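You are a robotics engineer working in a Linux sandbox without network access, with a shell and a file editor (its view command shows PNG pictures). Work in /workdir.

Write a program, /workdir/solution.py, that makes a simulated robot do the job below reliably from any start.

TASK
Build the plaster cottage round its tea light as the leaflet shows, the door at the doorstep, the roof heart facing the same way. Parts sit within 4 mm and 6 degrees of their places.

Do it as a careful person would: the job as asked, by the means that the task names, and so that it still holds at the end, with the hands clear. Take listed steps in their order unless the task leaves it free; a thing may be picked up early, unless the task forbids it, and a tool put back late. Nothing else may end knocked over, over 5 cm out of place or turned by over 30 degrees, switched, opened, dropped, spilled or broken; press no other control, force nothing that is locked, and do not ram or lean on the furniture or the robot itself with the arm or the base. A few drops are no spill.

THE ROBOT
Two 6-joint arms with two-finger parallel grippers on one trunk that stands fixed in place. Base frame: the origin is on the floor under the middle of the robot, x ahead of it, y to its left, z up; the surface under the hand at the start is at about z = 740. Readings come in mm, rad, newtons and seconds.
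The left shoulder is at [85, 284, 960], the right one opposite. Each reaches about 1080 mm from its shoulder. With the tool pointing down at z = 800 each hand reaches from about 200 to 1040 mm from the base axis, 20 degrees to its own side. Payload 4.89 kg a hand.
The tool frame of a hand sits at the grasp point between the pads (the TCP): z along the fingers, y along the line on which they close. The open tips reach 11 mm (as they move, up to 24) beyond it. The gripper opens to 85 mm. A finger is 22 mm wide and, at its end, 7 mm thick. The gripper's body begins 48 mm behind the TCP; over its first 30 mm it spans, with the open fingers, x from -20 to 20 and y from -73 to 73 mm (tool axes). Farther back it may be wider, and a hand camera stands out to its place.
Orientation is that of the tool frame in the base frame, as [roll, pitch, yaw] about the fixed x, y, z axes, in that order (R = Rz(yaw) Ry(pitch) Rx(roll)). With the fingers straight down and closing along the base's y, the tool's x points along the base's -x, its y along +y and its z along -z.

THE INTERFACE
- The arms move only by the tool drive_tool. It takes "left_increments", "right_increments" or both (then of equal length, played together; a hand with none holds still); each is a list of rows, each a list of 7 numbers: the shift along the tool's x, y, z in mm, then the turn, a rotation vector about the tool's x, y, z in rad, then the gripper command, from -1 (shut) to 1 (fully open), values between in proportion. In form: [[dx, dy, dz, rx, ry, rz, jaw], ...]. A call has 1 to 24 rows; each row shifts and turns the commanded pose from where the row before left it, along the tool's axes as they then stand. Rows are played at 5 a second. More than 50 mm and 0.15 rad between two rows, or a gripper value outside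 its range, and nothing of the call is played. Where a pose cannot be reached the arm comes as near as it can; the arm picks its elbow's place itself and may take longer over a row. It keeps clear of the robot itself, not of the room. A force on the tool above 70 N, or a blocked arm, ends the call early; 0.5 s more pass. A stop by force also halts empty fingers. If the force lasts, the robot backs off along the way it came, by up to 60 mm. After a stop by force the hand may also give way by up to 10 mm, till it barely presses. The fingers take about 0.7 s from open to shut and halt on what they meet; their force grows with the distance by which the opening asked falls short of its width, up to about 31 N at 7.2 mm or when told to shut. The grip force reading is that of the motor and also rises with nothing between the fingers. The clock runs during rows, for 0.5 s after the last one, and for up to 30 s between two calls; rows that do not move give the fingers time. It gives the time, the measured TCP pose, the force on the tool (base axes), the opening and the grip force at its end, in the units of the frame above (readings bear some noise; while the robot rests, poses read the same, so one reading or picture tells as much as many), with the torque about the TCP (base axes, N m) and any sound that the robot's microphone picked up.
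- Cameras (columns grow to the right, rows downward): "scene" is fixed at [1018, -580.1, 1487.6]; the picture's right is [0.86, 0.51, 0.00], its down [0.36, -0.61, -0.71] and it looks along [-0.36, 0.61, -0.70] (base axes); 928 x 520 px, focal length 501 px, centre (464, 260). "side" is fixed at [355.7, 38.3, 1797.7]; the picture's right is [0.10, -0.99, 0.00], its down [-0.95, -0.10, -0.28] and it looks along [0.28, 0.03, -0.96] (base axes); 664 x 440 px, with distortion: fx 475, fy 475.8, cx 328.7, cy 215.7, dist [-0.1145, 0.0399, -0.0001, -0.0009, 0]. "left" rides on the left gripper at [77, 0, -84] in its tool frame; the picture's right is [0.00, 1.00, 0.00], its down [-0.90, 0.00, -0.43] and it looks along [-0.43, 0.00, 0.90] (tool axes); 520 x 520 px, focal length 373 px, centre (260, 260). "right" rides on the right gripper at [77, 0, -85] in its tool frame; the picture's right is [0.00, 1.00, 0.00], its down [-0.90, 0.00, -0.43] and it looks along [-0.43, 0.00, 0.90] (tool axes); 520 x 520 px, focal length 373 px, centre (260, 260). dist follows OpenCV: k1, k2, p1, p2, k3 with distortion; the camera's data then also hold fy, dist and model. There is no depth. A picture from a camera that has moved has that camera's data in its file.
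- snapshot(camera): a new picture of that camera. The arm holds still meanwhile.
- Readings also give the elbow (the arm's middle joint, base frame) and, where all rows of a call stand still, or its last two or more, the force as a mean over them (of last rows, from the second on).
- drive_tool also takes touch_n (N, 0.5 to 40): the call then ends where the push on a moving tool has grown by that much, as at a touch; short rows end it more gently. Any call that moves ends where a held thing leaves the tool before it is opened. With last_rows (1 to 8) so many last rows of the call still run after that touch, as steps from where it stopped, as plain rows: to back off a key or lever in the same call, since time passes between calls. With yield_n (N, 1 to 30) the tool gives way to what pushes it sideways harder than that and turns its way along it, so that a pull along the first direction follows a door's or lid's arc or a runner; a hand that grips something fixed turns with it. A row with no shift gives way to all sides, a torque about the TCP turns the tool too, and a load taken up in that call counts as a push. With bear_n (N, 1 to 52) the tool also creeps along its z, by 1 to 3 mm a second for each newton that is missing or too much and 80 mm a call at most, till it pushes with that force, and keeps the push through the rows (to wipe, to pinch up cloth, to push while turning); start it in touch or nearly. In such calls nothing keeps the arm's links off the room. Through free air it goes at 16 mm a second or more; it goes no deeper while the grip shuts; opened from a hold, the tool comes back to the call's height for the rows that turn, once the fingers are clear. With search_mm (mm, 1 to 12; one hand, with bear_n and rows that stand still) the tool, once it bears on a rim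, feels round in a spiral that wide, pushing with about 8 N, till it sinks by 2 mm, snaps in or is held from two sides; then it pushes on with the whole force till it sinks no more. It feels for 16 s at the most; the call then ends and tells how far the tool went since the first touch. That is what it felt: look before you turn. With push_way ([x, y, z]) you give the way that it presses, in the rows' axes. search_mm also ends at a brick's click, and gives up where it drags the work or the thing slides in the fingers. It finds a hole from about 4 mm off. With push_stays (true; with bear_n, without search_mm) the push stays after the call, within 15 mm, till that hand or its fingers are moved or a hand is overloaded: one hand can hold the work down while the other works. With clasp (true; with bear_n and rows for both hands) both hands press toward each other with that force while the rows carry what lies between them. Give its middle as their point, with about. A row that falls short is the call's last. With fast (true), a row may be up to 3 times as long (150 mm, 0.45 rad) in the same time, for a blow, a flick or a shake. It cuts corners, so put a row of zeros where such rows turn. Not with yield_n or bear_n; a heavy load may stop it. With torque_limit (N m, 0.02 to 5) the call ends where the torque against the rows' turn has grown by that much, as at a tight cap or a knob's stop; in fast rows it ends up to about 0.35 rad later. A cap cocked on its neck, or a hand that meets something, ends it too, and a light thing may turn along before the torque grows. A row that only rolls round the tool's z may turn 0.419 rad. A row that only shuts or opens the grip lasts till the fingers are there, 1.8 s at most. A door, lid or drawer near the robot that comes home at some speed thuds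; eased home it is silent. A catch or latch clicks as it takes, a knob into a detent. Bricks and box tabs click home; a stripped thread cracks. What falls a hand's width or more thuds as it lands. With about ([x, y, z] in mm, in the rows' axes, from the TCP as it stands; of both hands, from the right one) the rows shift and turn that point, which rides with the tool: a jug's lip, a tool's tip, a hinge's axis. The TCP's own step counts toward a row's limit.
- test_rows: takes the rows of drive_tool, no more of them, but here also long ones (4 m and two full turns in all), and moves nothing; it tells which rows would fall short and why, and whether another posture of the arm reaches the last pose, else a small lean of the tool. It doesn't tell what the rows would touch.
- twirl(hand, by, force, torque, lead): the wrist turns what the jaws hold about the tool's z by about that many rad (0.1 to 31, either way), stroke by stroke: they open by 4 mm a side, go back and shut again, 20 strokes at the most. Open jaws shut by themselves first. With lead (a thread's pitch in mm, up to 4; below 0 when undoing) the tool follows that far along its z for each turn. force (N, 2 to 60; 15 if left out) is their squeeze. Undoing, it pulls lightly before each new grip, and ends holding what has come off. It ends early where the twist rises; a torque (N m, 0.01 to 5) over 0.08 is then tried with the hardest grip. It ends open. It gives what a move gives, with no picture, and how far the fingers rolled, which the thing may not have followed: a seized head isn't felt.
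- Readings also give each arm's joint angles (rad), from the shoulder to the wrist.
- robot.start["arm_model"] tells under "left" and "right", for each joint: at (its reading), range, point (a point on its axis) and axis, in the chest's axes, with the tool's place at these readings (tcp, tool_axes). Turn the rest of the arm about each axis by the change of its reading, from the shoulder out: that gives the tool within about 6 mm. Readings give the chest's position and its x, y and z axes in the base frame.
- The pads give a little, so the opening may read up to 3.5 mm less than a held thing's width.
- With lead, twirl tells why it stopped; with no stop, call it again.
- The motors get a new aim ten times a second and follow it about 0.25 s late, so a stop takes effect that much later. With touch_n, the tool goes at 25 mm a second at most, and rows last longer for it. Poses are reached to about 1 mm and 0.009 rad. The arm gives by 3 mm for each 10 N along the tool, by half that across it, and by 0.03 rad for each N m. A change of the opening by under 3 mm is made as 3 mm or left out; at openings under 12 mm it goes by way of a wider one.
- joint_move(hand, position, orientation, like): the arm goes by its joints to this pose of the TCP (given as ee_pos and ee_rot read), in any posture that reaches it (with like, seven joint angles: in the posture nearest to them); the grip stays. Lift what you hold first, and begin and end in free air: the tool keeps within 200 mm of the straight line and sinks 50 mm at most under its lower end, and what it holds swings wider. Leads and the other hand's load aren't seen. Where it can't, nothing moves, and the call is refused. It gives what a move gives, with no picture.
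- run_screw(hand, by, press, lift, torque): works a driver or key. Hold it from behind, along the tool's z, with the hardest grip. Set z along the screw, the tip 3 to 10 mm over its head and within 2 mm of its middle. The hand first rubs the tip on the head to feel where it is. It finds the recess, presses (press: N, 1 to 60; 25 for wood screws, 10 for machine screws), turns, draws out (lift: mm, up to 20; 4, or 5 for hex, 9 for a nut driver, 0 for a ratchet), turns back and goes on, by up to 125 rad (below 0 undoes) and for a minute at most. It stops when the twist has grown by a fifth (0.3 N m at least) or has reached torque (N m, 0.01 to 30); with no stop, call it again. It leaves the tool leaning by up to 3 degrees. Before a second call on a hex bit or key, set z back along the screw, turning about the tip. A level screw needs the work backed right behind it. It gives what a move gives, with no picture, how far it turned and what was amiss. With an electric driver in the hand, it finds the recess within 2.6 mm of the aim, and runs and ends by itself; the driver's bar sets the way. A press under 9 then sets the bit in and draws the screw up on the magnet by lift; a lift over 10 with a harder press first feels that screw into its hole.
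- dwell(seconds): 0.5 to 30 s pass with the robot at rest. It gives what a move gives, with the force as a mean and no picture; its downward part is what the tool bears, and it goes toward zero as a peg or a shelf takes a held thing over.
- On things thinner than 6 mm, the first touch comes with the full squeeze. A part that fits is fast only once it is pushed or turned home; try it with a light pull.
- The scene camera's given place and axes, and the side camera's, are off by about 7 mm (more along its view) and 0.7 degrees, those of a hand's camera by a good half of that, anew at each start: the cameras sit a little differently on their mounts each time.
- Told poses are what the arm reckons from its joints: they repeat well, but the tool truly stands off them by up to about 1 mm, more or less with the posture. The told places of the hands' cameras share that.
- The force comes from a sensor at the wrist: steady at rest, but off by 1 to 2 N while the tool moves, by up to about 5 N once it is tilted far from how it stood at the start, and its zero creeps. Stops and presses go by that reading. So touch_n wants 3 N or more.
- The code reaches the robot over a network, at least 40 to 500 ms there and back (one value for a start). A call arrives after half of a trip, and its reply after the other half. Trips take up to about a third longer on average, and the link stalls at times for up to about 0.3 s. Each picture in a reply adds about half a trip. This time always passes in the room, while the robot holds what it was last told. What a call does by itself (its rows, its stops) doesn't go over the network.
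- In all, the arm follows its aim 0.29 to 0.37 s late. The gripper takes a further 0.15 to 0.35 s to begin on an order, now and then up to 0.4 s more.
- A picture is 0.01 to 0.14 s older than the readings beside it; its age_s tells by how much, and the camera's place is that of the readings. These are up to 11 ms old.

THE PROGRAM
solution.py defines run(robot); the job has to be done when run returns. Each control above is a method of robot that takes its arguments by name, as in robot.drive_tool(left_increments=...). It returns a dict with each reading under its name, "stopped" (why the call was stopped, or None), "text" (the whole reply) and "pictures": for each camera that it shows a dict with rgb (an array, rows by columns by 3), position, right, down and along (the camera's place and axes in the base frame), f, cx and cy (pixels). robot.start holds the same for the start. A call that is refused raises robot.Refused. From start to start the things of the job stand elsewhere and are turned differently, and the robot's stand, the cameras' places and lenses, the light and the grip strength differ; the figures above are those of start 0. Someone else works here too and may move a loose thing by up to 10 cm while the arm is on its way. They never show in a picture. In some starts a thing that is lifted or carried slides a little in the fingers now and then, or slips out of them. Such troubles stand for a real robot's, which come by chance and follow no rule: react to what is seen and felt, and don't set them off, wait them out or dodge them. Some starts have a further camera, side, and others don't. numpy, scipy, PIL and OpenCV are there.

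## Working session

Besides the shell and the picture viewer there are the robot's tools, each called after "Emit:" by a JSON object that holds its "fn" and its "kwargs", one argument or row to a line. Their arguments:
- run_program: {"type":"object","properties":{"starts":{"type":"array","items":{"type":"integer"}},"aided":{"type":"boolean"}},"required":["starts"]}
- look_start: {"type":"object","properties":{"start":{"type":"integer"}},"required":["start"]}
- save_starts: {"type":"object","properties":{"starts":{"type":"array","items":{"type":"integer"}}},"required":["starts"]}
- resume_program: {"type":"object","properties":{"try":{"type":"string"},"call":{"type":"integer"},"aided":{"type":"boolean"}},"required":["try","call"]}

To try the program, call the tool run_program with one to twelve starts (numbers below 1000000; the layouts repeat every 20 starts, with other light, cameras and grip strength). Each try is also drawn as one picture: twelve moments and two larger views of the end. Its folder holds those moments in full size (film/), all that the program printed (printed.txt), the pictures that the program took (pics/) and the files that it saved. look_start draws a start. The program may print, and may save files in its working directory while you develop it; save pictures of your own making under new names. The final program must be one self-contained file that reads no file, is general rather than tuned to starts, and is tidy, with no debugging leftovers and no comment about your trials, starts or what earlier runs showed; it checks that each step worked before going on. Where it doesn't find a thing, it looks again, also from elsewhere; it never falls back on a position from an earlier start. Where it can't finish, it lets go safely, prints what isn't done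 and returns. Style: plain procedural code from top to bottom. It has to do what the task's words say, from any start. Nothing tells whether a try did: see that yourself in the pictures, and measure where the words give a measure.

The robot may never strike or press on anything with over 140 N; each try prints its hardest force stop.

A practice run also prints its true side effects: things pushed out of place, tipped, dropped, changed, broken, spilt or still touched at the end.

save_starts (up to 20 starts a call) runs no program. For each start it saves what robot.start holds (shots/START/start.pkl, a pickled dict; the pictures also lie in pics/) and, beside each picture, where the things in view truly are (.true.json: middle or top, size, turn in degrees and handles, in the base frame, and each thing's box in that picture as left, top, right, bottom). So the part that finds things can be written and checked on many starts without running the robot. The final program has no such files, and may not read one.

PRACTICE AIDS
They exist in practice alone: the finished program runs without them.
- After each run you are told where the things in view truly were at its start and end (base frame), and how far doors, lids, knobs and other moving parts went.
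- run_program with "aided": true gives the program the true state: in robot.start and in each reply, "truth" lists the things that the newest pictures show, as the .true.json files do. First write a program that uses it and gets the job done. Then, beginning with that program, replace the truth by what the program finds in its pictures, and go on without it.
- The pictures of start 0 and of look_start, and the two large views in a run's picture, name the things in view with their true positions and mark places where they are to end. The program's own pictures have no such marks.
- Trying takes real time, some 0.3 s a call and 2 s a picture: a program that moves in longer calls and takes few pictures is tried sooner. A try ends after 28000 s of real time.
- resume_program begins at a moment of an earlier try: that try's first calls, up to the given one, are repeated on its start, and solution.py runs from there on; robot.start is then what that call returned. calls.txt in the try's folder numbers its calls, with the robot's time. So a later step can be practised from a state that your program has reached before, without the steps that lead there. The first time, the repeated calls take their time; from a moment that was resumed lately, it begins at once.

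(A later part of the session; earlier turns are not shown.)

View /workdir/dev/scenes0.png

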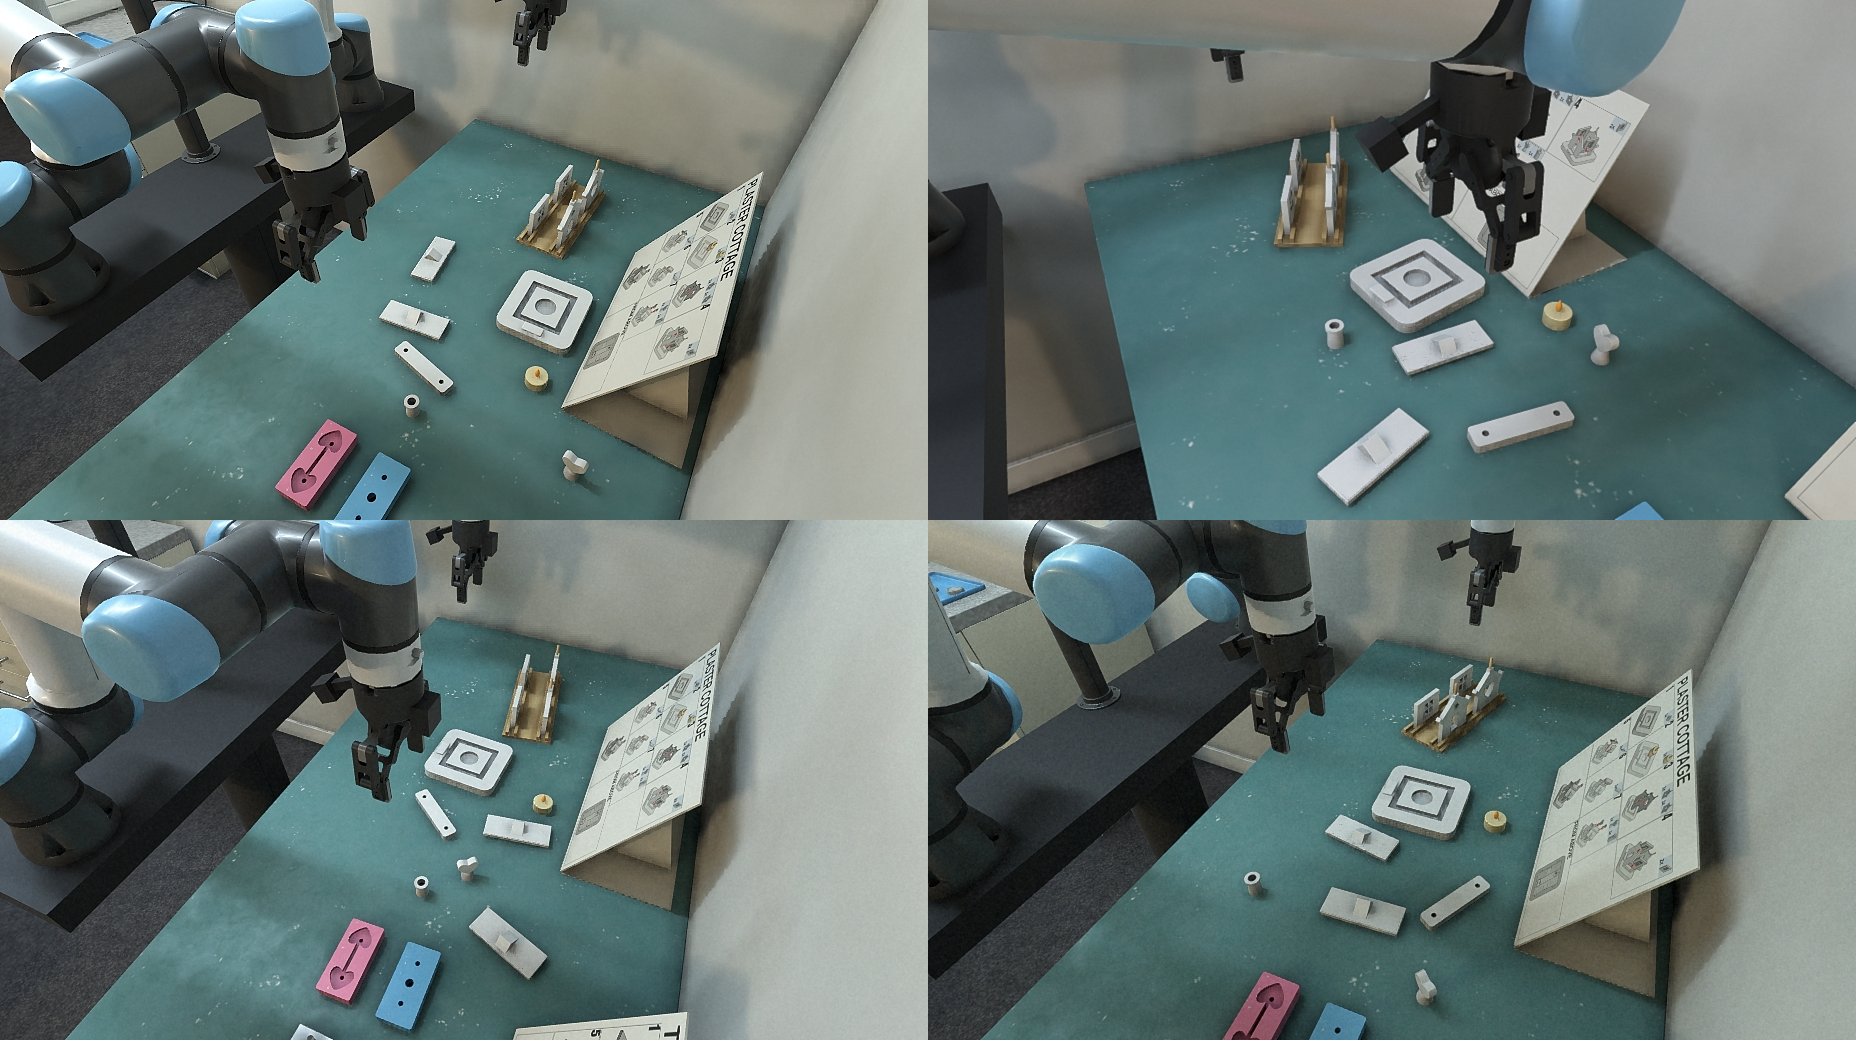

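```bash
cd /workdir; cat > dev/summ.py <<'E'
import json,pickle,glob
short={'cottage base':'base','battery tea light':'tl','cottage heart wall':'hw','cottage door wall':'dw','cottage roof slab':'slab','cottage ridge beam':'beam','cottage chimney':'chim','cottage roof heart':'heart','wall rack':'rack','cottage leaflet':'leaf'}
for s in range(20):
    d=pickle.load(open(f'shots/{s}/start.pkl','rb'))
    T={}
    for f in glob.glob(f'shots/{s}/pics/*.true.json'):
        for th in json.load(open(f))['things']:
            T[(th['name'],tuple(th['centre']))]=th
    print(s,'side' in d['pictures'],' '.join(f"{short[n]}({c[0]:.0f},{c[1]:.0f};{t['yaw']:.0f})" for (n,c),t in sorted(T.items()) if n in short), sorted({n for n,c in T if n not in short and 'side wall' not in n and 'mould' not in n}), {t['foot_top_z'][0] for t in T.values()})
E
python3 dev/summ.py
```

```text
0 True tl(884,-121;-161) base(834,24;2) chim(737,-273;-17) dw(787,239;-91) hw(788,371;-91) beam(707,-200;-104) heart(994,-234;175) slab(576,33;-171) slab(634,-122;98) rack(752,306;-91) [] {740.0, 748.0}
1 True tl(844,-92;114) base(706,56;-80) chim(556,4;8) dw(659,264;-115) hw(715,384;-115) beam(692,-220;-98) heart(850,-174;-95) slab(528,-179;109) slab(676,-71;-92) rack(655,339;-115) [] {740.0, 748.0}
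2 True tl(804,-1;8) base(623,54;-93) chim(665,-264;150) dw(738,242;-81) hw(717,372;-81) beam(615,-103;53) heart(725,-204;39) slab(777,-80;99) slab(832,-296;-110) rack(693,301;-81) [] {740.0, 748.0}
3 True tl(797,47;-176) base(659,43;-86) chim(487,-244;111) dw(639,263;-106) hw(675,390;-106) beam(789,-138;-29) heart(799,-294;-36) slab(596,-81;-96) slab(665,-212;96) rack(623,336;-106) [] {740.0, 748.0}
4 True tl(774,-187;-163) base(663,58;122) chim(626,-186;-157) dw(611,249;-117) hw(671,366;-117) leaf(953,138;-83) beam(888,-254;-59) heart(699,-264;47) slab(508,-264;103) slab(696,-89;93) rack(610,324;-117) [] {740.0, 748.0}
5 True tl(865,120;-168) base(719,97;-90) chim(717,-257;80) dw(712,266;-83) hw(695,396;-83) beam(730,-161;21) heart(869,-112;158) slab(605,-125;-95) slab(806,-36;-101) rack(669,327;-83) [] {740.0, 748.0}
6 True tl(902,106;-145) base(769,147;-90) chim(638,101;103) dw(791,330;-83) hw(775,461;-83) beam(669,-148;-171) heart(1010,-23;178) slab(800,-45;-77) slab(962,-154;-9) rack(748,392;-83) [] {740.0, 748.0}
7 True tl(896,-160;-161) base(542,93;-90) chim(668,101;178) dw(658,259;-80) hw(636,389;-80) leaf(927,132;-88) beam(664,-213;-101) heart(721,-146;-22) slab(526,-85;8) slab(711,-49;-8) rack(612,318;-80) [] {740.0, 748.0}
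8 True tl(765,-44;14) base(626,25;29) chim(897,-277;-34) dw(670,241;-70) hw(625,365;-70) leaf(983,78;-90) beam(657,-239;-70) heart(752,-264;-100) slab(638,-149;81) slab(807,-153;97) rack(614,291;-70) [] {740.0, 748.0}
9 True tl(765,-136;139) base(586,12;-146) chim(751,84;52) dw(671,258;-80) hw(648,388;-80) beam(752,-231;106) heart(922,-292;-157) slab(492,-172;68) slab(784,196;153) rack(625,317;-80) [] {740.0, 748.0}
10 True tl(728,-298;-57) base(432,34;-141) chim(581,84;34) dw(605,278;-81) hw(585,408;-81) leaf(863,71;-86) beam(432,-220;-106) heart(628,-273;-100) slab(500,-131;97) slab(666,-146;-171) rack(560,338;-81) [] {740.0, 748.0}
11 True tl(798,-7;173) base(758,150;172) chim(792,-64;43) dw(715,347;-109) hw(757,472;-109) leaf(965,181;-93) beam(516,-198;83) heart(819,-181;5) slab(641,19;-90) slab(677,-62;96) rack(703,421;-109) [] {740.0, 748.0}
12 True tl(852,99;79) base(697,71;-90) chim(879,-231;-36) dw(826,256;-78) hw(798,385;-78) beam(554,-105;151) heart(974,-239;-52) slab(729,-67;-104) slab(779,-188;-111) rack(778,313;-78) [] {740.0, 748.0}
13 True tl(915,-29;53) base(657,82;-102) chim(751,-163;-126) dw(750,270;-91) hw(751,402;-91) beam(687,-219;-18) heart(840,-201;-11) slab(585,-109;-15) slab(827,58;-168) rack(715,336;-91) [] {740.0, 748.0}
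14 True tl(721,39;-90) base(579,60;-102) chim(770,-103;-3) dw(701,271;-94) hw(711,403;-94) leaf(882,142;-90) beam(466,-243;-80) heart(655,-151;91) slab(408,65;-167) slab(551,-100;53) rack(671,340;-94) [] {740.0, 748.0}
15 True tl(794,-151;109) base(670,100;177) chim(739,-191;-163) dw(532,277;-121) hw(600,390;-121) leaf(878,114;-92) beam(629,-68;-26) heart(736,-270;127) slab(439,26;60) slab(473,146;71) rack(536,352;-121) [] {740.0, 748.0}
16 True tl(670,-141;-27) base(588,46;94) chim(839,-242;85) dw(668,233;-115) hw(724,352;-115) beam(577,-309;-81) heart(764,-176;7) slab(441,-179;92) slab(529,-80;-95) rack(664,307;-115) [] {740.0, 748.0}
17 True tl(873,-109;53) base(610,45;16) chim(858,-291;-178) dw(648,260;-80) hw(625,390;-80) beam(729,-133;84) heart(719,-205;156) slab(513,-133;-31) slab(771,-21;179) rack(602,318;-80) [] {740.0, 748.0}
18 True tl(727,-16;-7) base(602,51;-89) chim(750,-79;-153) dw(710,235;-74) hw(674,362;-74) leaf(900,185;-84) beam(591,-281;70) heart(872,-115;71) slab(584,-192;94) slab(599,-67;96) rack(658,289;-74) [] {740.0, 748.0}
19 True tl(845,-171;-62) base(627,23;-3) chim(754,8;-110) dw(714,240;-97) hw(730,371;-97) beam(474,-135;-112) heart(711,-247;-166) slab(711,-158;120) slab(820,164;-162) rack(688,310;-97) [] {740.0, 748.0}
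```

```bash
cd /workdir; cat > dev/lib0.py <<'E'
import numpy as np, cv2, pickle
from scipy.spatial.transform import Rotation as Rot
np.set_printoptions(precision=2, suppress=True, linewidth=160)
S = {}
def rot(rpy): return Rot.from_euler('xyz', rpy).as_matrix()
def Rz(a): return Rot.from_euler('z', a, degrees=True).as_matrix()
def Ry(a): return Rot.from_euler('y', a, degrees=True).as_matrix()
def Rx(a): return Rot.from_euler('x', a, degrees=True).as_matrix()
DOWN = np.diag([-1., 1., -1.])
def init(robot):
    S['robot'] = robot; S['r'] = robot.start; S['jaw'] = {'left': 1., 'right': 1.}; S['n']=0
def pose(h):
    r = S['r']; return np.array(r[h + '_ee_pos'], float), rot(r[h + '_ee_rot'])
def rows_to(p0, R0, p1, R1, jaw, step=40., turn=0.14):
    rv = Rot.from_matrix(R0.T @ R1).as_rotvec()
    n = max(1, int(np.ceil(max(np.linalg.norm(p1 - p0) / step, np.linalg.norm(rv) / turn))))
    rows = []; R = R0
    for i in range(n):
        d = R.T @ ((p1 - p0) / n)
        rows.append([*map(float, d), *map(float, rv / n), float(jaw)])
        R = R @ Rot.from_rotvec(rv / n).as_matrix()
    return rows
def drive(h, rows, **kw):
    for i in range(0, len(rows), 24):
        r = S['robot'].drive_tool(**{h + '_increments': rows[i:i + 24]}, **kw)
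        S['r'] = r
        if r['stopped']: print('  stopped', r['stopped']); break
    return r
def move(h, p, R=None, jaw=None, step=40., **kw):
    p0, R0 = pose(h)
    if R is None: R = R0
    if jaw is not None: S['jaw'][h] = jaw
    r = drive(h, rows_to(p0, R0, np.array(p, float), R, S['jaw'][h], step), **kw)
    p1, R1 = pose(h)
    print('move', h, np.array(p), 'err', p1 - p, np.degrees(Rot.from_matrix(R1 @ R.T).as_rotvec()), 'F', r[h + '_force'], 'w', r[h + '_gripper_width'], 't', r['time'], list(r['pictures']))
    return r
def snap(c):
    r = S['robot'].snapshot(camera=c)
    return r['pictures'][c]
def cam_pose(target, dist, yaw, pitch):
    """tool pose that puts the hand camera dist from target, tool yaw and forward pitch in degrees"""
    R = Rz(yaw) @ Ry(-pitch) @ DOWN
    along = R @ np.array([-0.431, 0, 0.902])
    c = np.array(target, float) - dist * along
    return c - R @ np.array([77., 0, -84.5]), R
def truth(r, name):
    return [t for t in (r['truth']['things'] if isinstance(r['truth'], dict) else r['truth']) if t['name'] == name]
E
cat > dev/e1.py <<'E'
def run(robot):
    init(robot)
    print(type(robot.start['truth']))
    print([m for m in dir(robot) if not m.startswith('_')])
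    L = truth(robot.start, 'cottage leaflet')[0]
    print(L)
    c = np.array(L['centre']); yaw = L['yaw'] + 90
    u = Rz(yaw) @ [1, 0, 0]; v = Rz(yaw) @ [0, 1, 0]
    up = (u * 186 + np.array([0, 0, 265.])); up /= np.linalg.norm(up)
    r = move('right', [560, -300, 1100], DOWN)
    print(r['text'])
    p, R = cam_pose(c, 400, yaw, 28)
    move('left', p, R); r = robot.snapshot(camera='left'); print(r['text']); print(r.keys())
    for b in (60, -20, -95):
        for a in (150, 50, -50, -150):
            p, R = cam_pose(c + a * v + b * up, 175, yaw, 28)
            move('left', p, R); snap('left')
E
cat dev/lib0.py dev/e1.py > solution.py
```

```text
(no output)
```

Emit:
{"fn": "run_program", "kwargs": {
  "starts": [7],
  "aided": true
}}

```text
start 7: the program ran to its end; ended at 32 s after 27 calls; force stops 0; side effects: none; picture: runs/002_start7/film.png
truly, at the start (base frame, mm): cottage base middle [542.0, 93.0, 752.0], turned -90.0 degrees; battery tea light middle [896.0, -160.0, 759.0], turned -161.0 degrees; cottage heart wall middle [636.0, 389.0, 810.0], turned -80.0 degrees; cottage door wall middle [658.0, 259.0, 810.0], turned -80.0 degrees; cottage side wall middle [567.0, 377.0, 780.0], turned -80.0 degrees; cottage side wall middle [589.0, 247.0, 780.0], turned -80.0 degrees; cottage roof slab middle [526.0, -85.0, 754.0], turned 8.0 degrees; cottage roof slab middle [711.0, -49.0, 754.0], turned -8.0 degrees; cottage ridge beam middle [664.0, -213.0, 746.0], turned -101.0 degrees; cottage chimney middle [668.0, 101.0, 756.0], turned 178.0 degrees; cottage roof heart middle [721.0, -146.0, 764.0], turned -22.0 degrees; wall rack middle [612.0, 318.0, 749.0], turned -80.0 degrees; cottage leaflet middle [927.0, 132.0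, 873.0], turned -88.0 degrees; pink mould half middle [569.0, -367.0, 750.0], turned -87.0 degrees; blue mould half middle [669.0, -367.0, 749.0], turned -87.0 degrees
truly, at the end (base frame, mm): cottage base middle [542.0, 93.0, 752.0], turned -90.0 degrees; battery tea light middle [896.0, -160.0, 759.0], turned -161.0 degrees; cottage heart wall middle [636.0, 389.0, 810.0], turned -80.0 degrees; cottage door wall middle [658.0, 259.0, 810.0], turned -80.0 degrees; cottage side wall middle [567.0, 377.0, 780.0], turned -80.0 degrees; cottage side wall middle [589.0, 247.0, 780.0], turned -80.0 degrees; cottage roof slab middle [526.0, -85.0, 754.0], turned 8.0 degrees; cottage roof slab middle [711.0, -49.0, 754.0], turned -8.0 degrees; cottage ridge beam middle [664.0, -213.0, 746.0], turned -101.0 degrees; cottage chimney middle [668.0, 101.0, 756.0], turned 178.0 degrees; cottage roof heart middle [721.0, -146.0, 764.0], turned -22.0 degrees; cottage leaflet middle [927.0, 132.0, 873.0], turned -88.0 degrees; pink mould half middle [569.0, -367.0, 750.0], turned -87.0 degrees; blue mould half middle [669.0, -367.0, 749.0], turned -87.0 degrees; wall rack middle [612.0, 318.0, 749.0], turned -80.0 degrees; clamp base middle [594.0, -573.0, 774.0], turned -90.0 degrees
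7.0, 132.0, 873.0], 'size': [420.0, 193.0, 265.0], 'yaw': -88.0, 'tilt': 0, 'foot_top_z': [740.0, 1005.0]}
move right [ 560 -300 1100] err [0.4 0.1 0.4] [ 0.21 -0.11  0.09] F [0.1, 0.1, -0.6] w 85.2 t 1.9 []
time: 1.9
left_ee_pos: [699.1, 397.8, 991.2]
left_ee_rot: [3.141, 0.0, -3.141]
left_force: [0.3, 0.1, 0.1]
left_torque: [-0.01, 0.03, 0.0]
left_gripper_width: 85.2
left_finger_force: 0.0
left_joint angles: [-0.176, 0.368, 0.0, 1.522, 1.89, 1.571, -0.176]
left_elbow: [212.0, 440.0, 1356.1]
right_ee_pos: [560.4, -299.9, 1100.4]
right_ee_rot: [3.138, 0.002, -3.14]
right_force: [0.1, 0.1, -0.6]
right_torque: [-0.03, 0.01, 0.01]
right_gripper_width: 85.2
right_finger_force: 0.1
right_joint angles: [-0.028, 0.016, 0.0, 1.665, 1.682, 1.567, -0.03]
right_elbow: [66.9, -412.9, 1384.9]
right joints allow a turn about the tool's z of: [2.967, -2.967]
chest position: [-0.1, -0.1, 959.8]
chest axes: [[1.0, -0.0001, 0.0], [0.0001, 1.0, 0.0001], [0.0, -0.0001, 1.0]]
move left [ 713.18  124.53 1072.17] err [-0.78 -0.53  0.83] [ 0.08 -0.01 -0.03] F [2.6, -1.0, 1.4] w 85.2 t 4.4 []
taken
dict_keys(['stopped', 'text', 'taken', 'truth', 'pictures'])
move left [923.19 281.96 987.61] err [ 0.31  0.84 -1.31] [-0.08  0.09 -0.12] F [2.9, -1.6, 1.6] w 85.2 t 7.1 []
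move left [926.68 182.02 987.61] err [ 0.22 -0.62  0.19] [ 0.08 -0.01 -0.09] F [2.8, -0.5, 2.0] w 85.2 t 9.0 []
move left [930.17  82.08 987.61] err [-0.27  0.42  0.19] [-0.08 -0.02  0.34] F [3.0, -0.9, 2.0] w 85.2 t 10.9 []
move left [933.66 -17.86 987.61] err [ 0.14 -0.54  0.09] [-0.18 -0.02 -0.17] F [2.6, -0.6, 1.5] w 85.2 t 12.9 []
move left [877.26 280.35 922.13] err [0.04 0.45 1.07] [-0.01 -0.19  0.09] F [3.0, -0.9, 1.6] w 85.2 t 15.8 []
move left [880.75 180.42 922.13] err [ 0.05  0.08 -0.43] [ 0.17  0.27 -0.09] F [3.2, -0.6, 1.8] w 85.2 t 17.9 []
move left [884.24  80.48 922.13] err [-0.44 -0.48 -0.63] [-0.08 -0.08  0.05] F [3.2, -1.1, 1.6] w 85.2 t 20.1 []
move left [887.73 -19.46 922.13] err [0.17 0.56 0.27] [ 0.02 -0.02  0.11] F [3.3, -1.5, 1.6] w 85.2 t 22.4 []
move left [834.2  278.85 860.75] err [ 0.9  -0.55  0.25] [-0.18 -0.14 -0.  ] F [3.2, -1.5, 1.5] w 85.2 t 25.4 []
move left [837.69 178.91 860.75] err [-0.79 -0.01 -0.55] [ 0.08 -0.01  0.14] F [3.1, -1.1, 1.8] w 85.2 t 27.3 []
move left [841.18  78.97 860.75] err [-0.08  0.33 -0.75] [ 0.07  0.21 -0.38] F [3.1, -1.4, 1.6] w 85.2 t 29.2 []
move left [844.67 -20.97 860.75] err [-0.07  0.17  0.25] [ 0.18 -0.07  0.02] F [2.6, -1.1, 1.6] w 85.2 t 31.1 []
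```

```bash
cd /workdir; ls runs/* runs/002_start7/*; head -c 1500 runs/002_start7/printed.txt; cat runs/002_start7/calls.txt | head -20
```

```text
runs/002_start7/calls.txt
runs/002_start7/film.png
runs/002_start7/printed.txt
runs/002_start7/solution.py

runs/002_start7:
calls.txt
film
film.png
pics
printed.txt
solution.py

runs/002_start7/film:
00_0s.png
01_7s.png
02_7s.png
03_13s.png
04_13s.png
05_18s.png
06_18s.png
07_25s.png
08_25s.png
09_31s.png
10_31s.png
11_32s.png

runs/002_start7/pics:
000_left.json
000_left.png
000_right.json
000_right.png
000_scene.json
000_scene.png
000_side.json
000_side.png
003_left.json
003_left.png
006_left.json
006_left.png
008_left.json
008_left.png
010_left.json
010_left.png
013_left.json
013_left.png
015_left.json
015_left.png
018_left.json
018_left.png
020_left.json
020_left.png
022_left.json
022_left.png
025_left.json
025_left.png
027_left.json
027_left.png
029_left.json
029_left.png
032_left.json
032_left.png
<class 'list'>
['Refused', 'start']
{'name': 'cottage leaflet', 'centre': [927.0, 132.0, 873.0], 'size': [420.0, 193.0, 265.0], 'yaw': -88.0, 'tilt': 0, 'foot_top_z': [740.0, 1005.0]}
move right [ 560 -300 1100] err [0.4 0.1 0.4] [ 0.21 -0.11  0.09] F [0.1, 0.1, -0.6] w 85.2 t 1.9 []
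time: 1.9
left_ee_pos: [699.1, 397.8, 991.2]
left_ee_rot: [3.141, 0.0, -3.141]
left_force: [0.3, 0.1, 0.1]
left_torque: [-0.01, 0.03, 0.0]
left_gripper_width: 85.2
left_finger_force: 0.0
left_joint angles: [-0.176, 0.368, 0.0, 1.522, 1.89, 1.571, -0.176]
left_elbow: [212.0, 440.0, 1356.1]
right_ee_pos: [560.4, -299.9, 1100.4]
right_ee_rot: [3.138, 0.002, -3.14]
right_force: [0.1, 0.1, -0.6]
right_torque: [-0.03, 0.01, 0.01]
right_gripper_width: 85.2
right_finger_force: 0.1
right_joint angles: [-0.028, 0.016, 0.0, 1.665, 1.682, 1.567, -0.03]
right_elbow: [66.9, -412.9, 1384.9]
right joints allow a turn about the tool's z of: [2.967, -2.967]
chest position: [-0.1, -0.1, 959.8]
chest axes: [[1.0, -0.0001, 0.0], [0.0001, 1.0, 0.0001], [0.0, -0.0001, 1.0]]
move left [ 713.18  124.53 1072.17] err [-0.78 -0.53  0.83] [ 0.08 -0.01 -0.03] F [2.6, -1.0, 1.4] w 85.2 t 4.4 []
taken
dict_keys(['stopped', 'text', 'taken', 'truth', 'pictures'])
move left [923.19 281.96 987.61] err [ 0.31  0.84 -1.31] [-0.08  0.09 -0.12] F [2.9, -1.6, 1.6] w 85.2 t 7.1 []
move left [926.68 182.02 987.61] err [ 0.22 -0.62  0.19] [ 0.08 -0.01 -0.09] F [2.8, -0.5, 2.0] w 85.2 t 9.0 []
move left [930.17  82.08 987.61] err [-0.27  0.1 1.9 s drive_tool
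2 4.4 s drive_tool
3 4.6 s snapshot
4 7.1 s drive_tool
5 7.3 s snapshot
6 9.0 s drive_tool
7 9.2 s snapshot
8 10.9 s drive_tool
9 11.1 s snapshot
10 12.9 s drive_tool
11 13.1 s snapshot
12 15.8 s drive_tool
13 16.1 s snapshot
14 17.9 s drive_tool
15 18.4 s snapshot
16 20.1 s drive_tool
17 20.5 s snapshot
18 22.4 s drive_tool
19 22.7 s snapshot
20 25.4 s drive_tool
```

```bash
cd /workdir; cat > dev/mont.py <<'E'
import sys
from PIL import Image, ImageDraw
out=sys.argv[1]; cols=int(sys.argv[2]); sc=float(sys.argv[3]); fs=sys.argv[4:]
ims=[Image.open(f).convert('RGB') for f in fs]
w=int(max(i.width for i in ims)*sc); h=int(max(i.height for i in ims)*sc)
W=Image.new('RGB',(w*cols,h*((len(ims)+cols-1)//cols)))
for k,i in enumerate(ims):
    i=i.resize((int(i.width*sc),int(i.height*sc)),Image.LANCZOS)
    ImageDraw.Draw(i).text((3,3),'/'.join(fs[k].split('/')[-3:]).replace('pics/',''),fill=(255,0,0))
    W.paste(i,((k%cols)*w,(k//cols)*h))
W.save(out)
E
python3 dev/mont.py dev/m.png 4 0.95 $(ls runs/002_start7/pics/0[0-9][0-9]_left.png | tail -12); python3 dev/mont.py dev/m2.png 1 2 runs/002_start7/pics/003_left.png
```

```text
(no output)
```

View /workdir/dev/m.png

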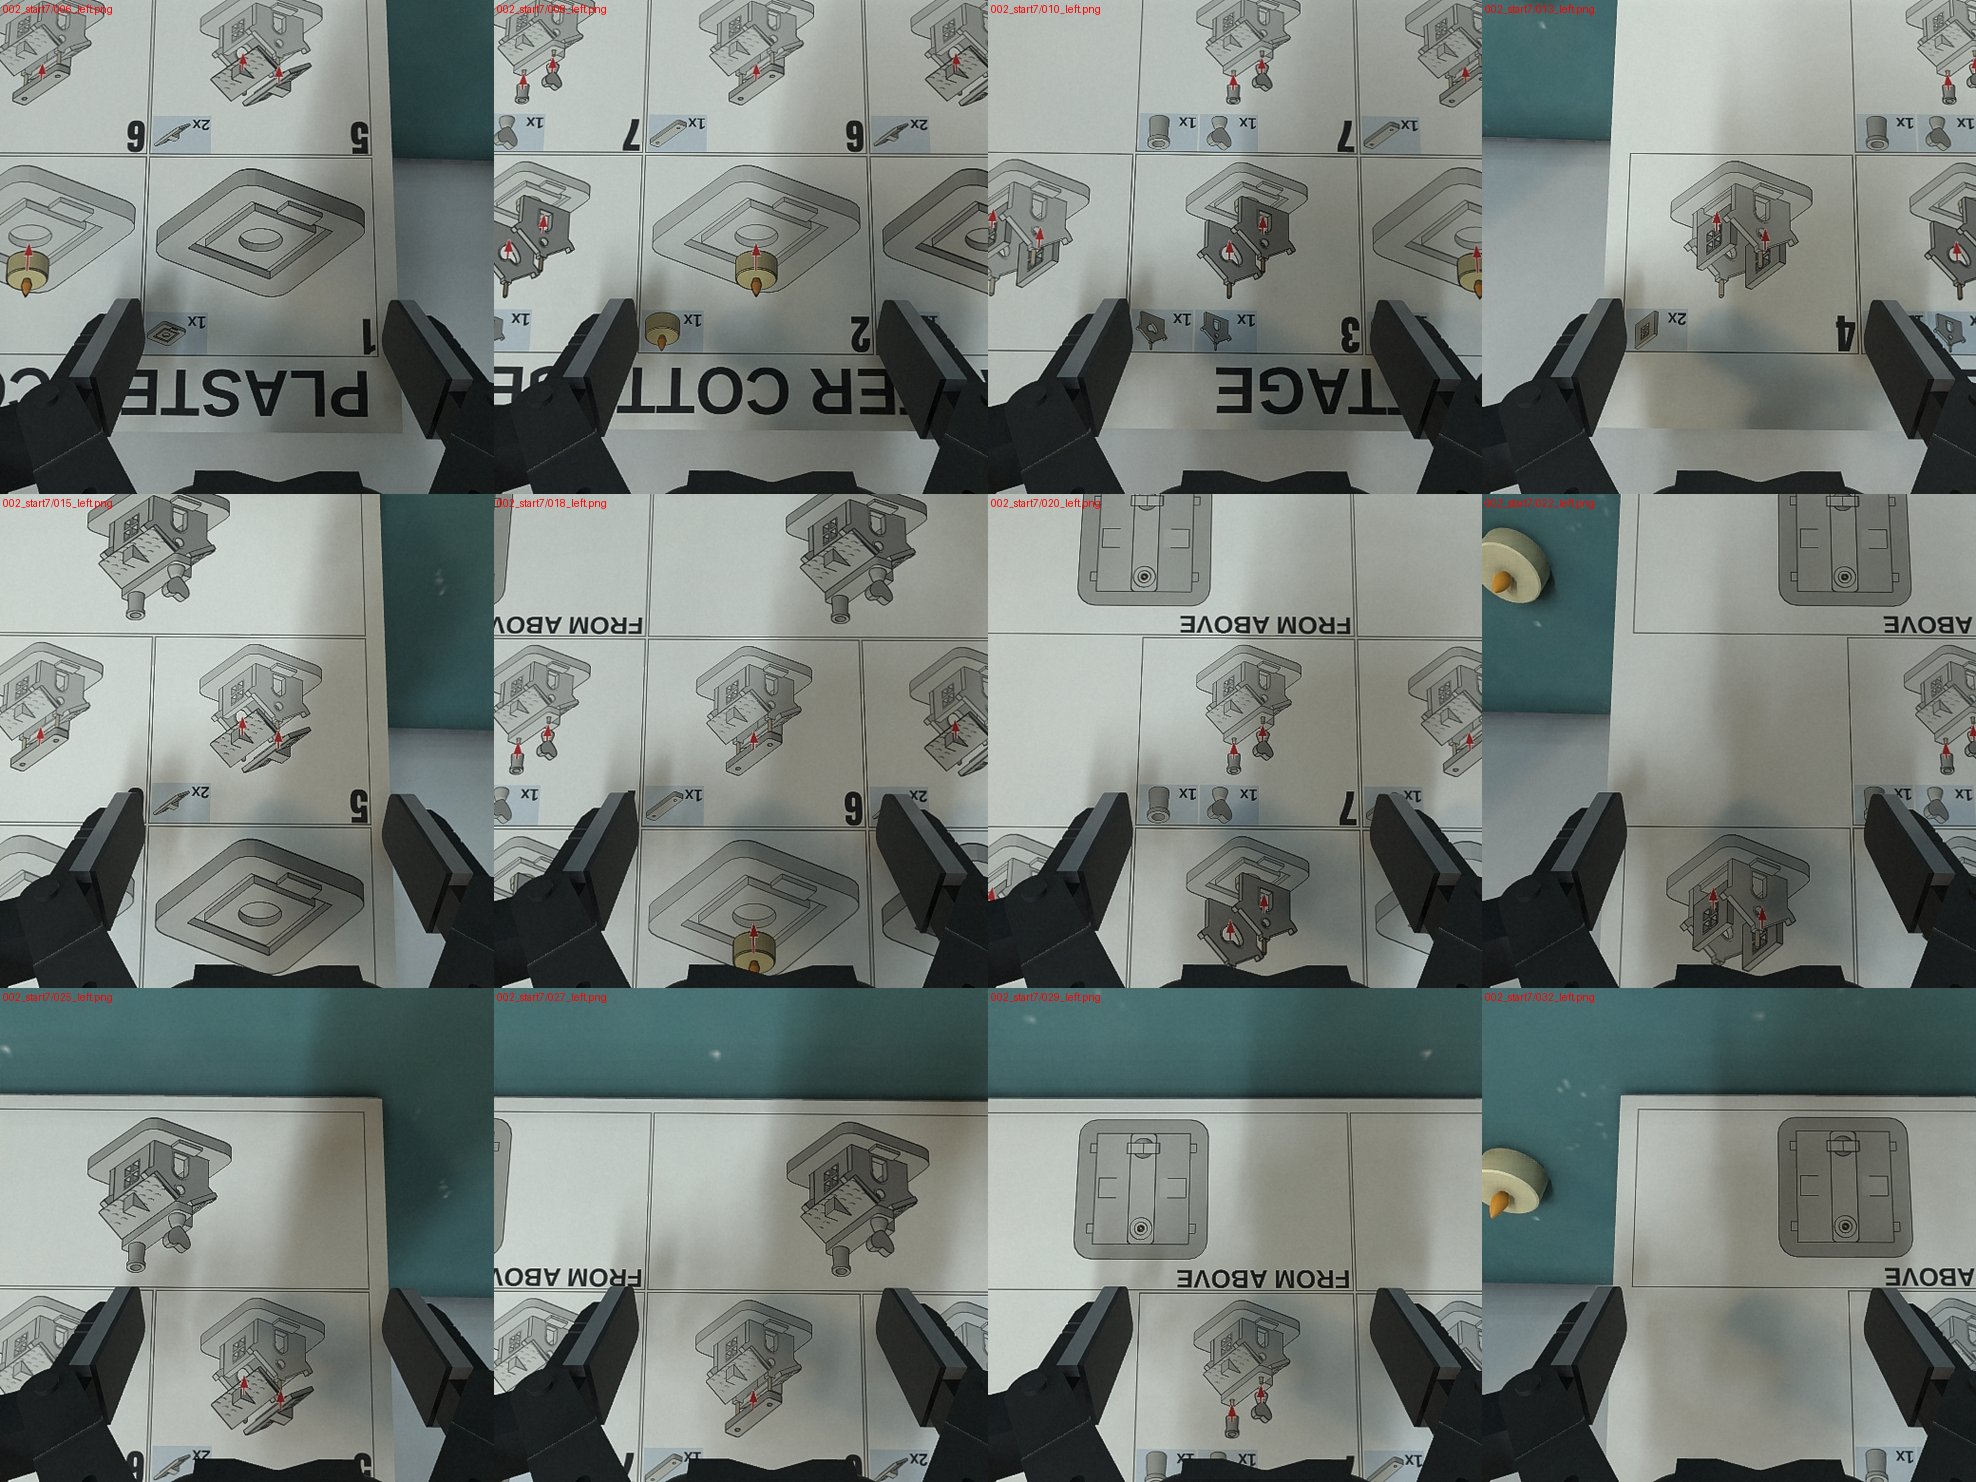

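View /workdir/dev/m2.png

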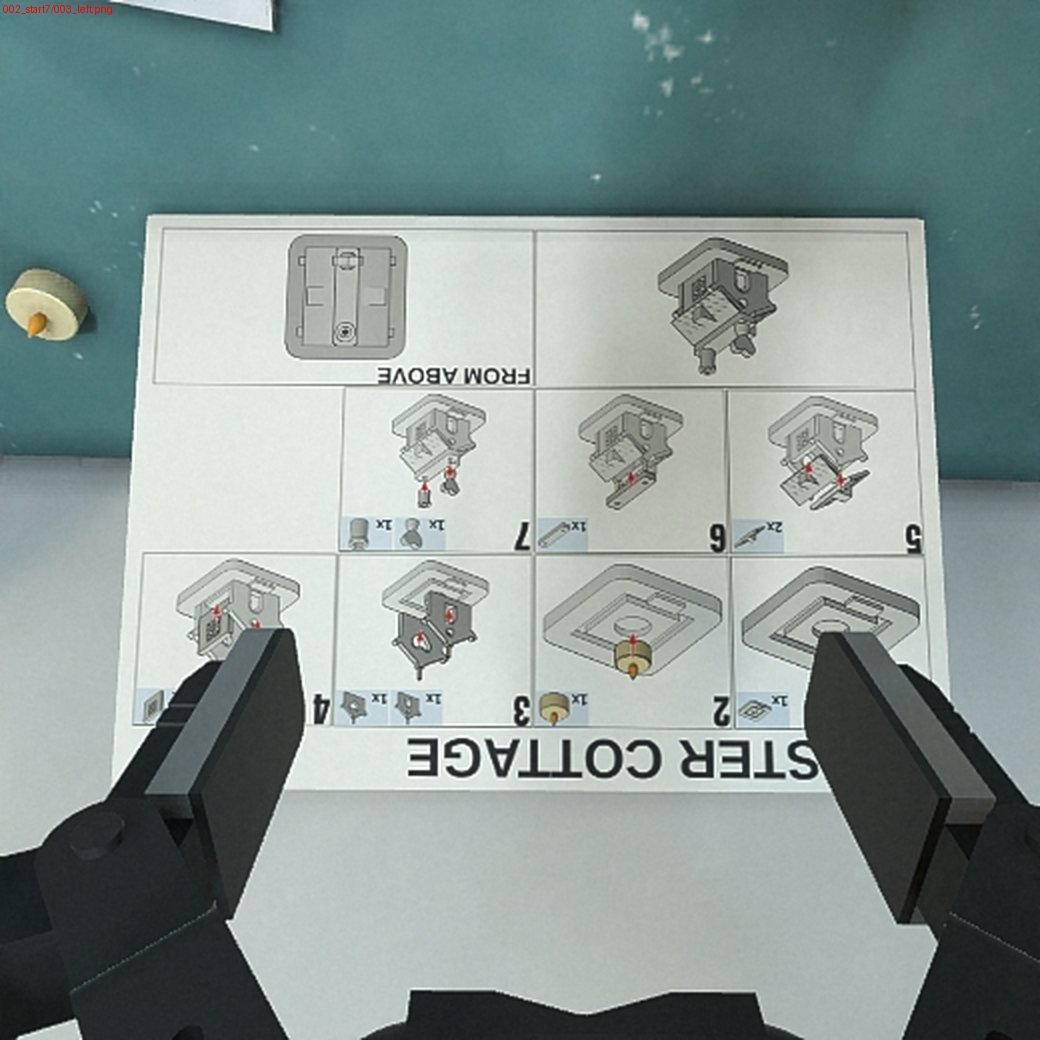

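```bash
cd /workdir; python3 -c "
from PIL import Image
P='runs/002_start7/pics/'
cr=[('010',(170,155,350,335)),('013',(170,155,350,335)),('015',(180,145,360,325)),('018',(180,145,360,325)),('020',(180,145,360,325)),('025',(75,125,255,305)),('029',(70,120,250,300)),('006',(160,150,390,380))]
W=Image.new('RGB',(640*3,640*3))
for k,(n,b) in enumerate(cr):
    i=Image.open(P+n+'_left.png').crop(b).rotate(180).resize((640,640),Image.LANCZOS)
    W.paste(i,((k%3)*640,(k//3)*640))
W.paste(Image.open(P+'015_left.png').crop((150,290,250,360)).rotate(180).resize((640,448),Image.LANCZOS),(1280,1280))
W.save('dev/m.png')
"
```

```text
(no output)
```

View /workdir/dev/m.png

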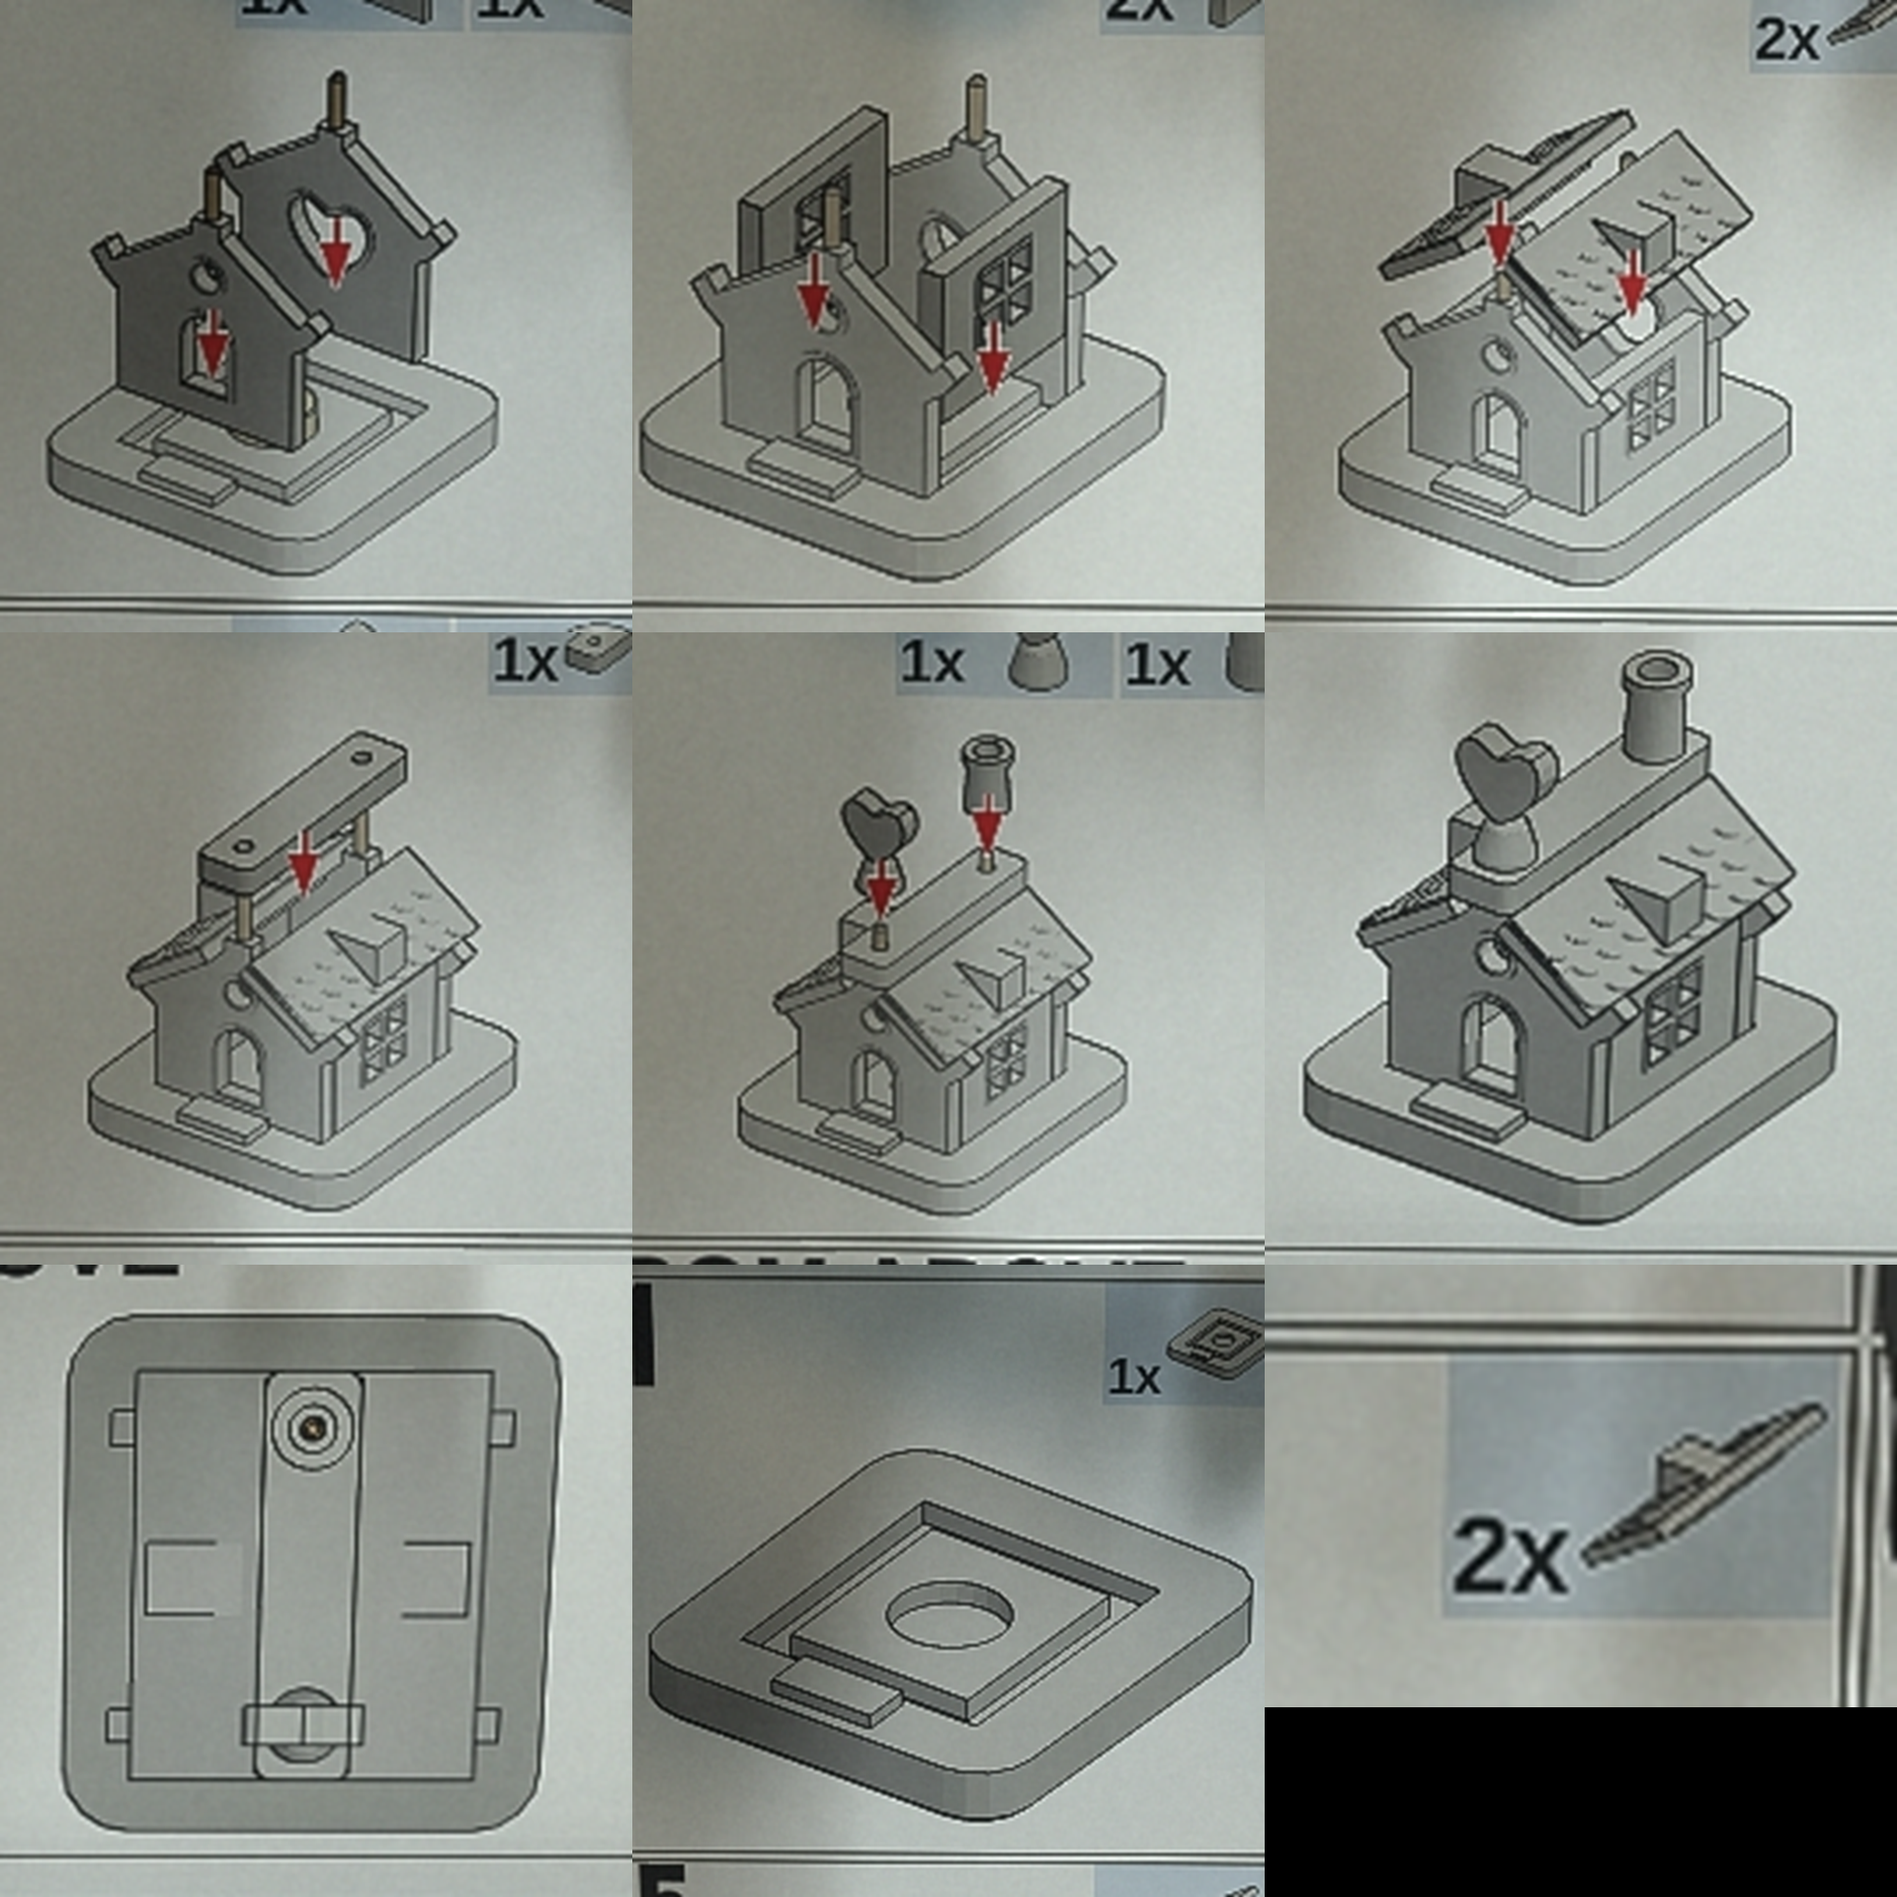

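```bash
cd /workdir; cat > dev/e2.py <<'E'
def run(robot):
    init(robot)
    T = robot.start['truth']
    def c(name, i=0): return np.array([t for t in T if t['name'] == name][i]['centre'], float)
    log = []
    def view(h, tag, target, dist, yaw, pitch):
        p, R = cam_pose(target, dist, yaw, pitch)
        move(h, p, R)
        r = robot.dwell(seconds=0.5); S['r'] = r
        pic = snap(h)
        log.append(dict(tag=tag, hand=h, pic=pic, pos=r[h + '_ee_pos'], rot=r[h + '_ee_rot'], width=r[h + '_gripper_width'], joints=r[h + '_joint angles']))
    move('right', [560, -400, 1100], DOWN)
    b = c('cottage base')
    for yaw, pitch, d in [(0, 0, 300), (0, -25, 230), (0, 20, 240), (-45, 0, 240), (-90, 0, 240), (-90, -25, 230), (-135, 0, 240), (-45, 10, 300), (45, 0, 300), (90, 0, 240), (0, 0, 300)]:
        view('left', 'base', b, d, yaw, pitch)
    move('left', [600, 320, 1050], DOWN)
    for n in ('cottage door wall', 'cottage heart wall'):
        w = c(n) + [0, 0, 15]
        for yaw, pitch, d in [(10, 0, 230), (10, 25, 230), (10, 40, 240), (-35, 20, 230), (-80, 0, 230), (-80, -25, 230), (10, -25, 230), (55, 20, 230), (10, 0, 300)]:
            view('left', n, w, d, yaw, pitch)
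    for i in (0, 1):
        w = c('cottage side wall', i)
        for yaw, pitch, d in [(10, 0, 280), (10, 30, 220), (-30, 20, 240)]:
            view('left', 'side', w, d, yaw, pitch)
    move('left', [600, 420, 1100], DOWN)
    for n, i in (('cottage roof slab', 0), ('cottage ridge beam', 0), ('cottage roof heart', 0), ('cottage chimney', 0), ('battery tea light', 0)):
        w = c(n, i)
        move('right', pose('right')[0] + [0, 0, 100], DOWN)
        for yaw, pitch, d in [(0, -25, 200), (0, 0, 200), (0, 30, 200), (45, 10, 200), (90, 0, 200), (90, 25, 200), (0, 0, 260), (-45, 10, 200)]:
            if n == 'cottage chimney' and yaw < 0: continue
            view('right', n, w, d, yaw, pitch)
    move('right', [600, -250, 1000], DOWN)
    for j in (1, 0.5, 0, -0.5, -0.8, -1):
        for h in ('left', 'right'):
            r = drive(h, [[0, 0, 0, 0, 0, 0, j]] * 3)
            log.append(dict(tag='jaw', hand=h, pic=snap(h), pos=r[h + '_ee_pos'], rot=r[h + '_ee_rot'], width=r[h + '_gripper_width'], joints=r[h + '_joint angles']))
            print(j, r[h + '_gripper_width'], r[h + '_finger_force'], r['time'])
    pickle.dump(log, open('views.pkl', 'wb'))
E
cat dev/lib0.py dev/e2.py > solution.py
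```

```text
(no output)
```

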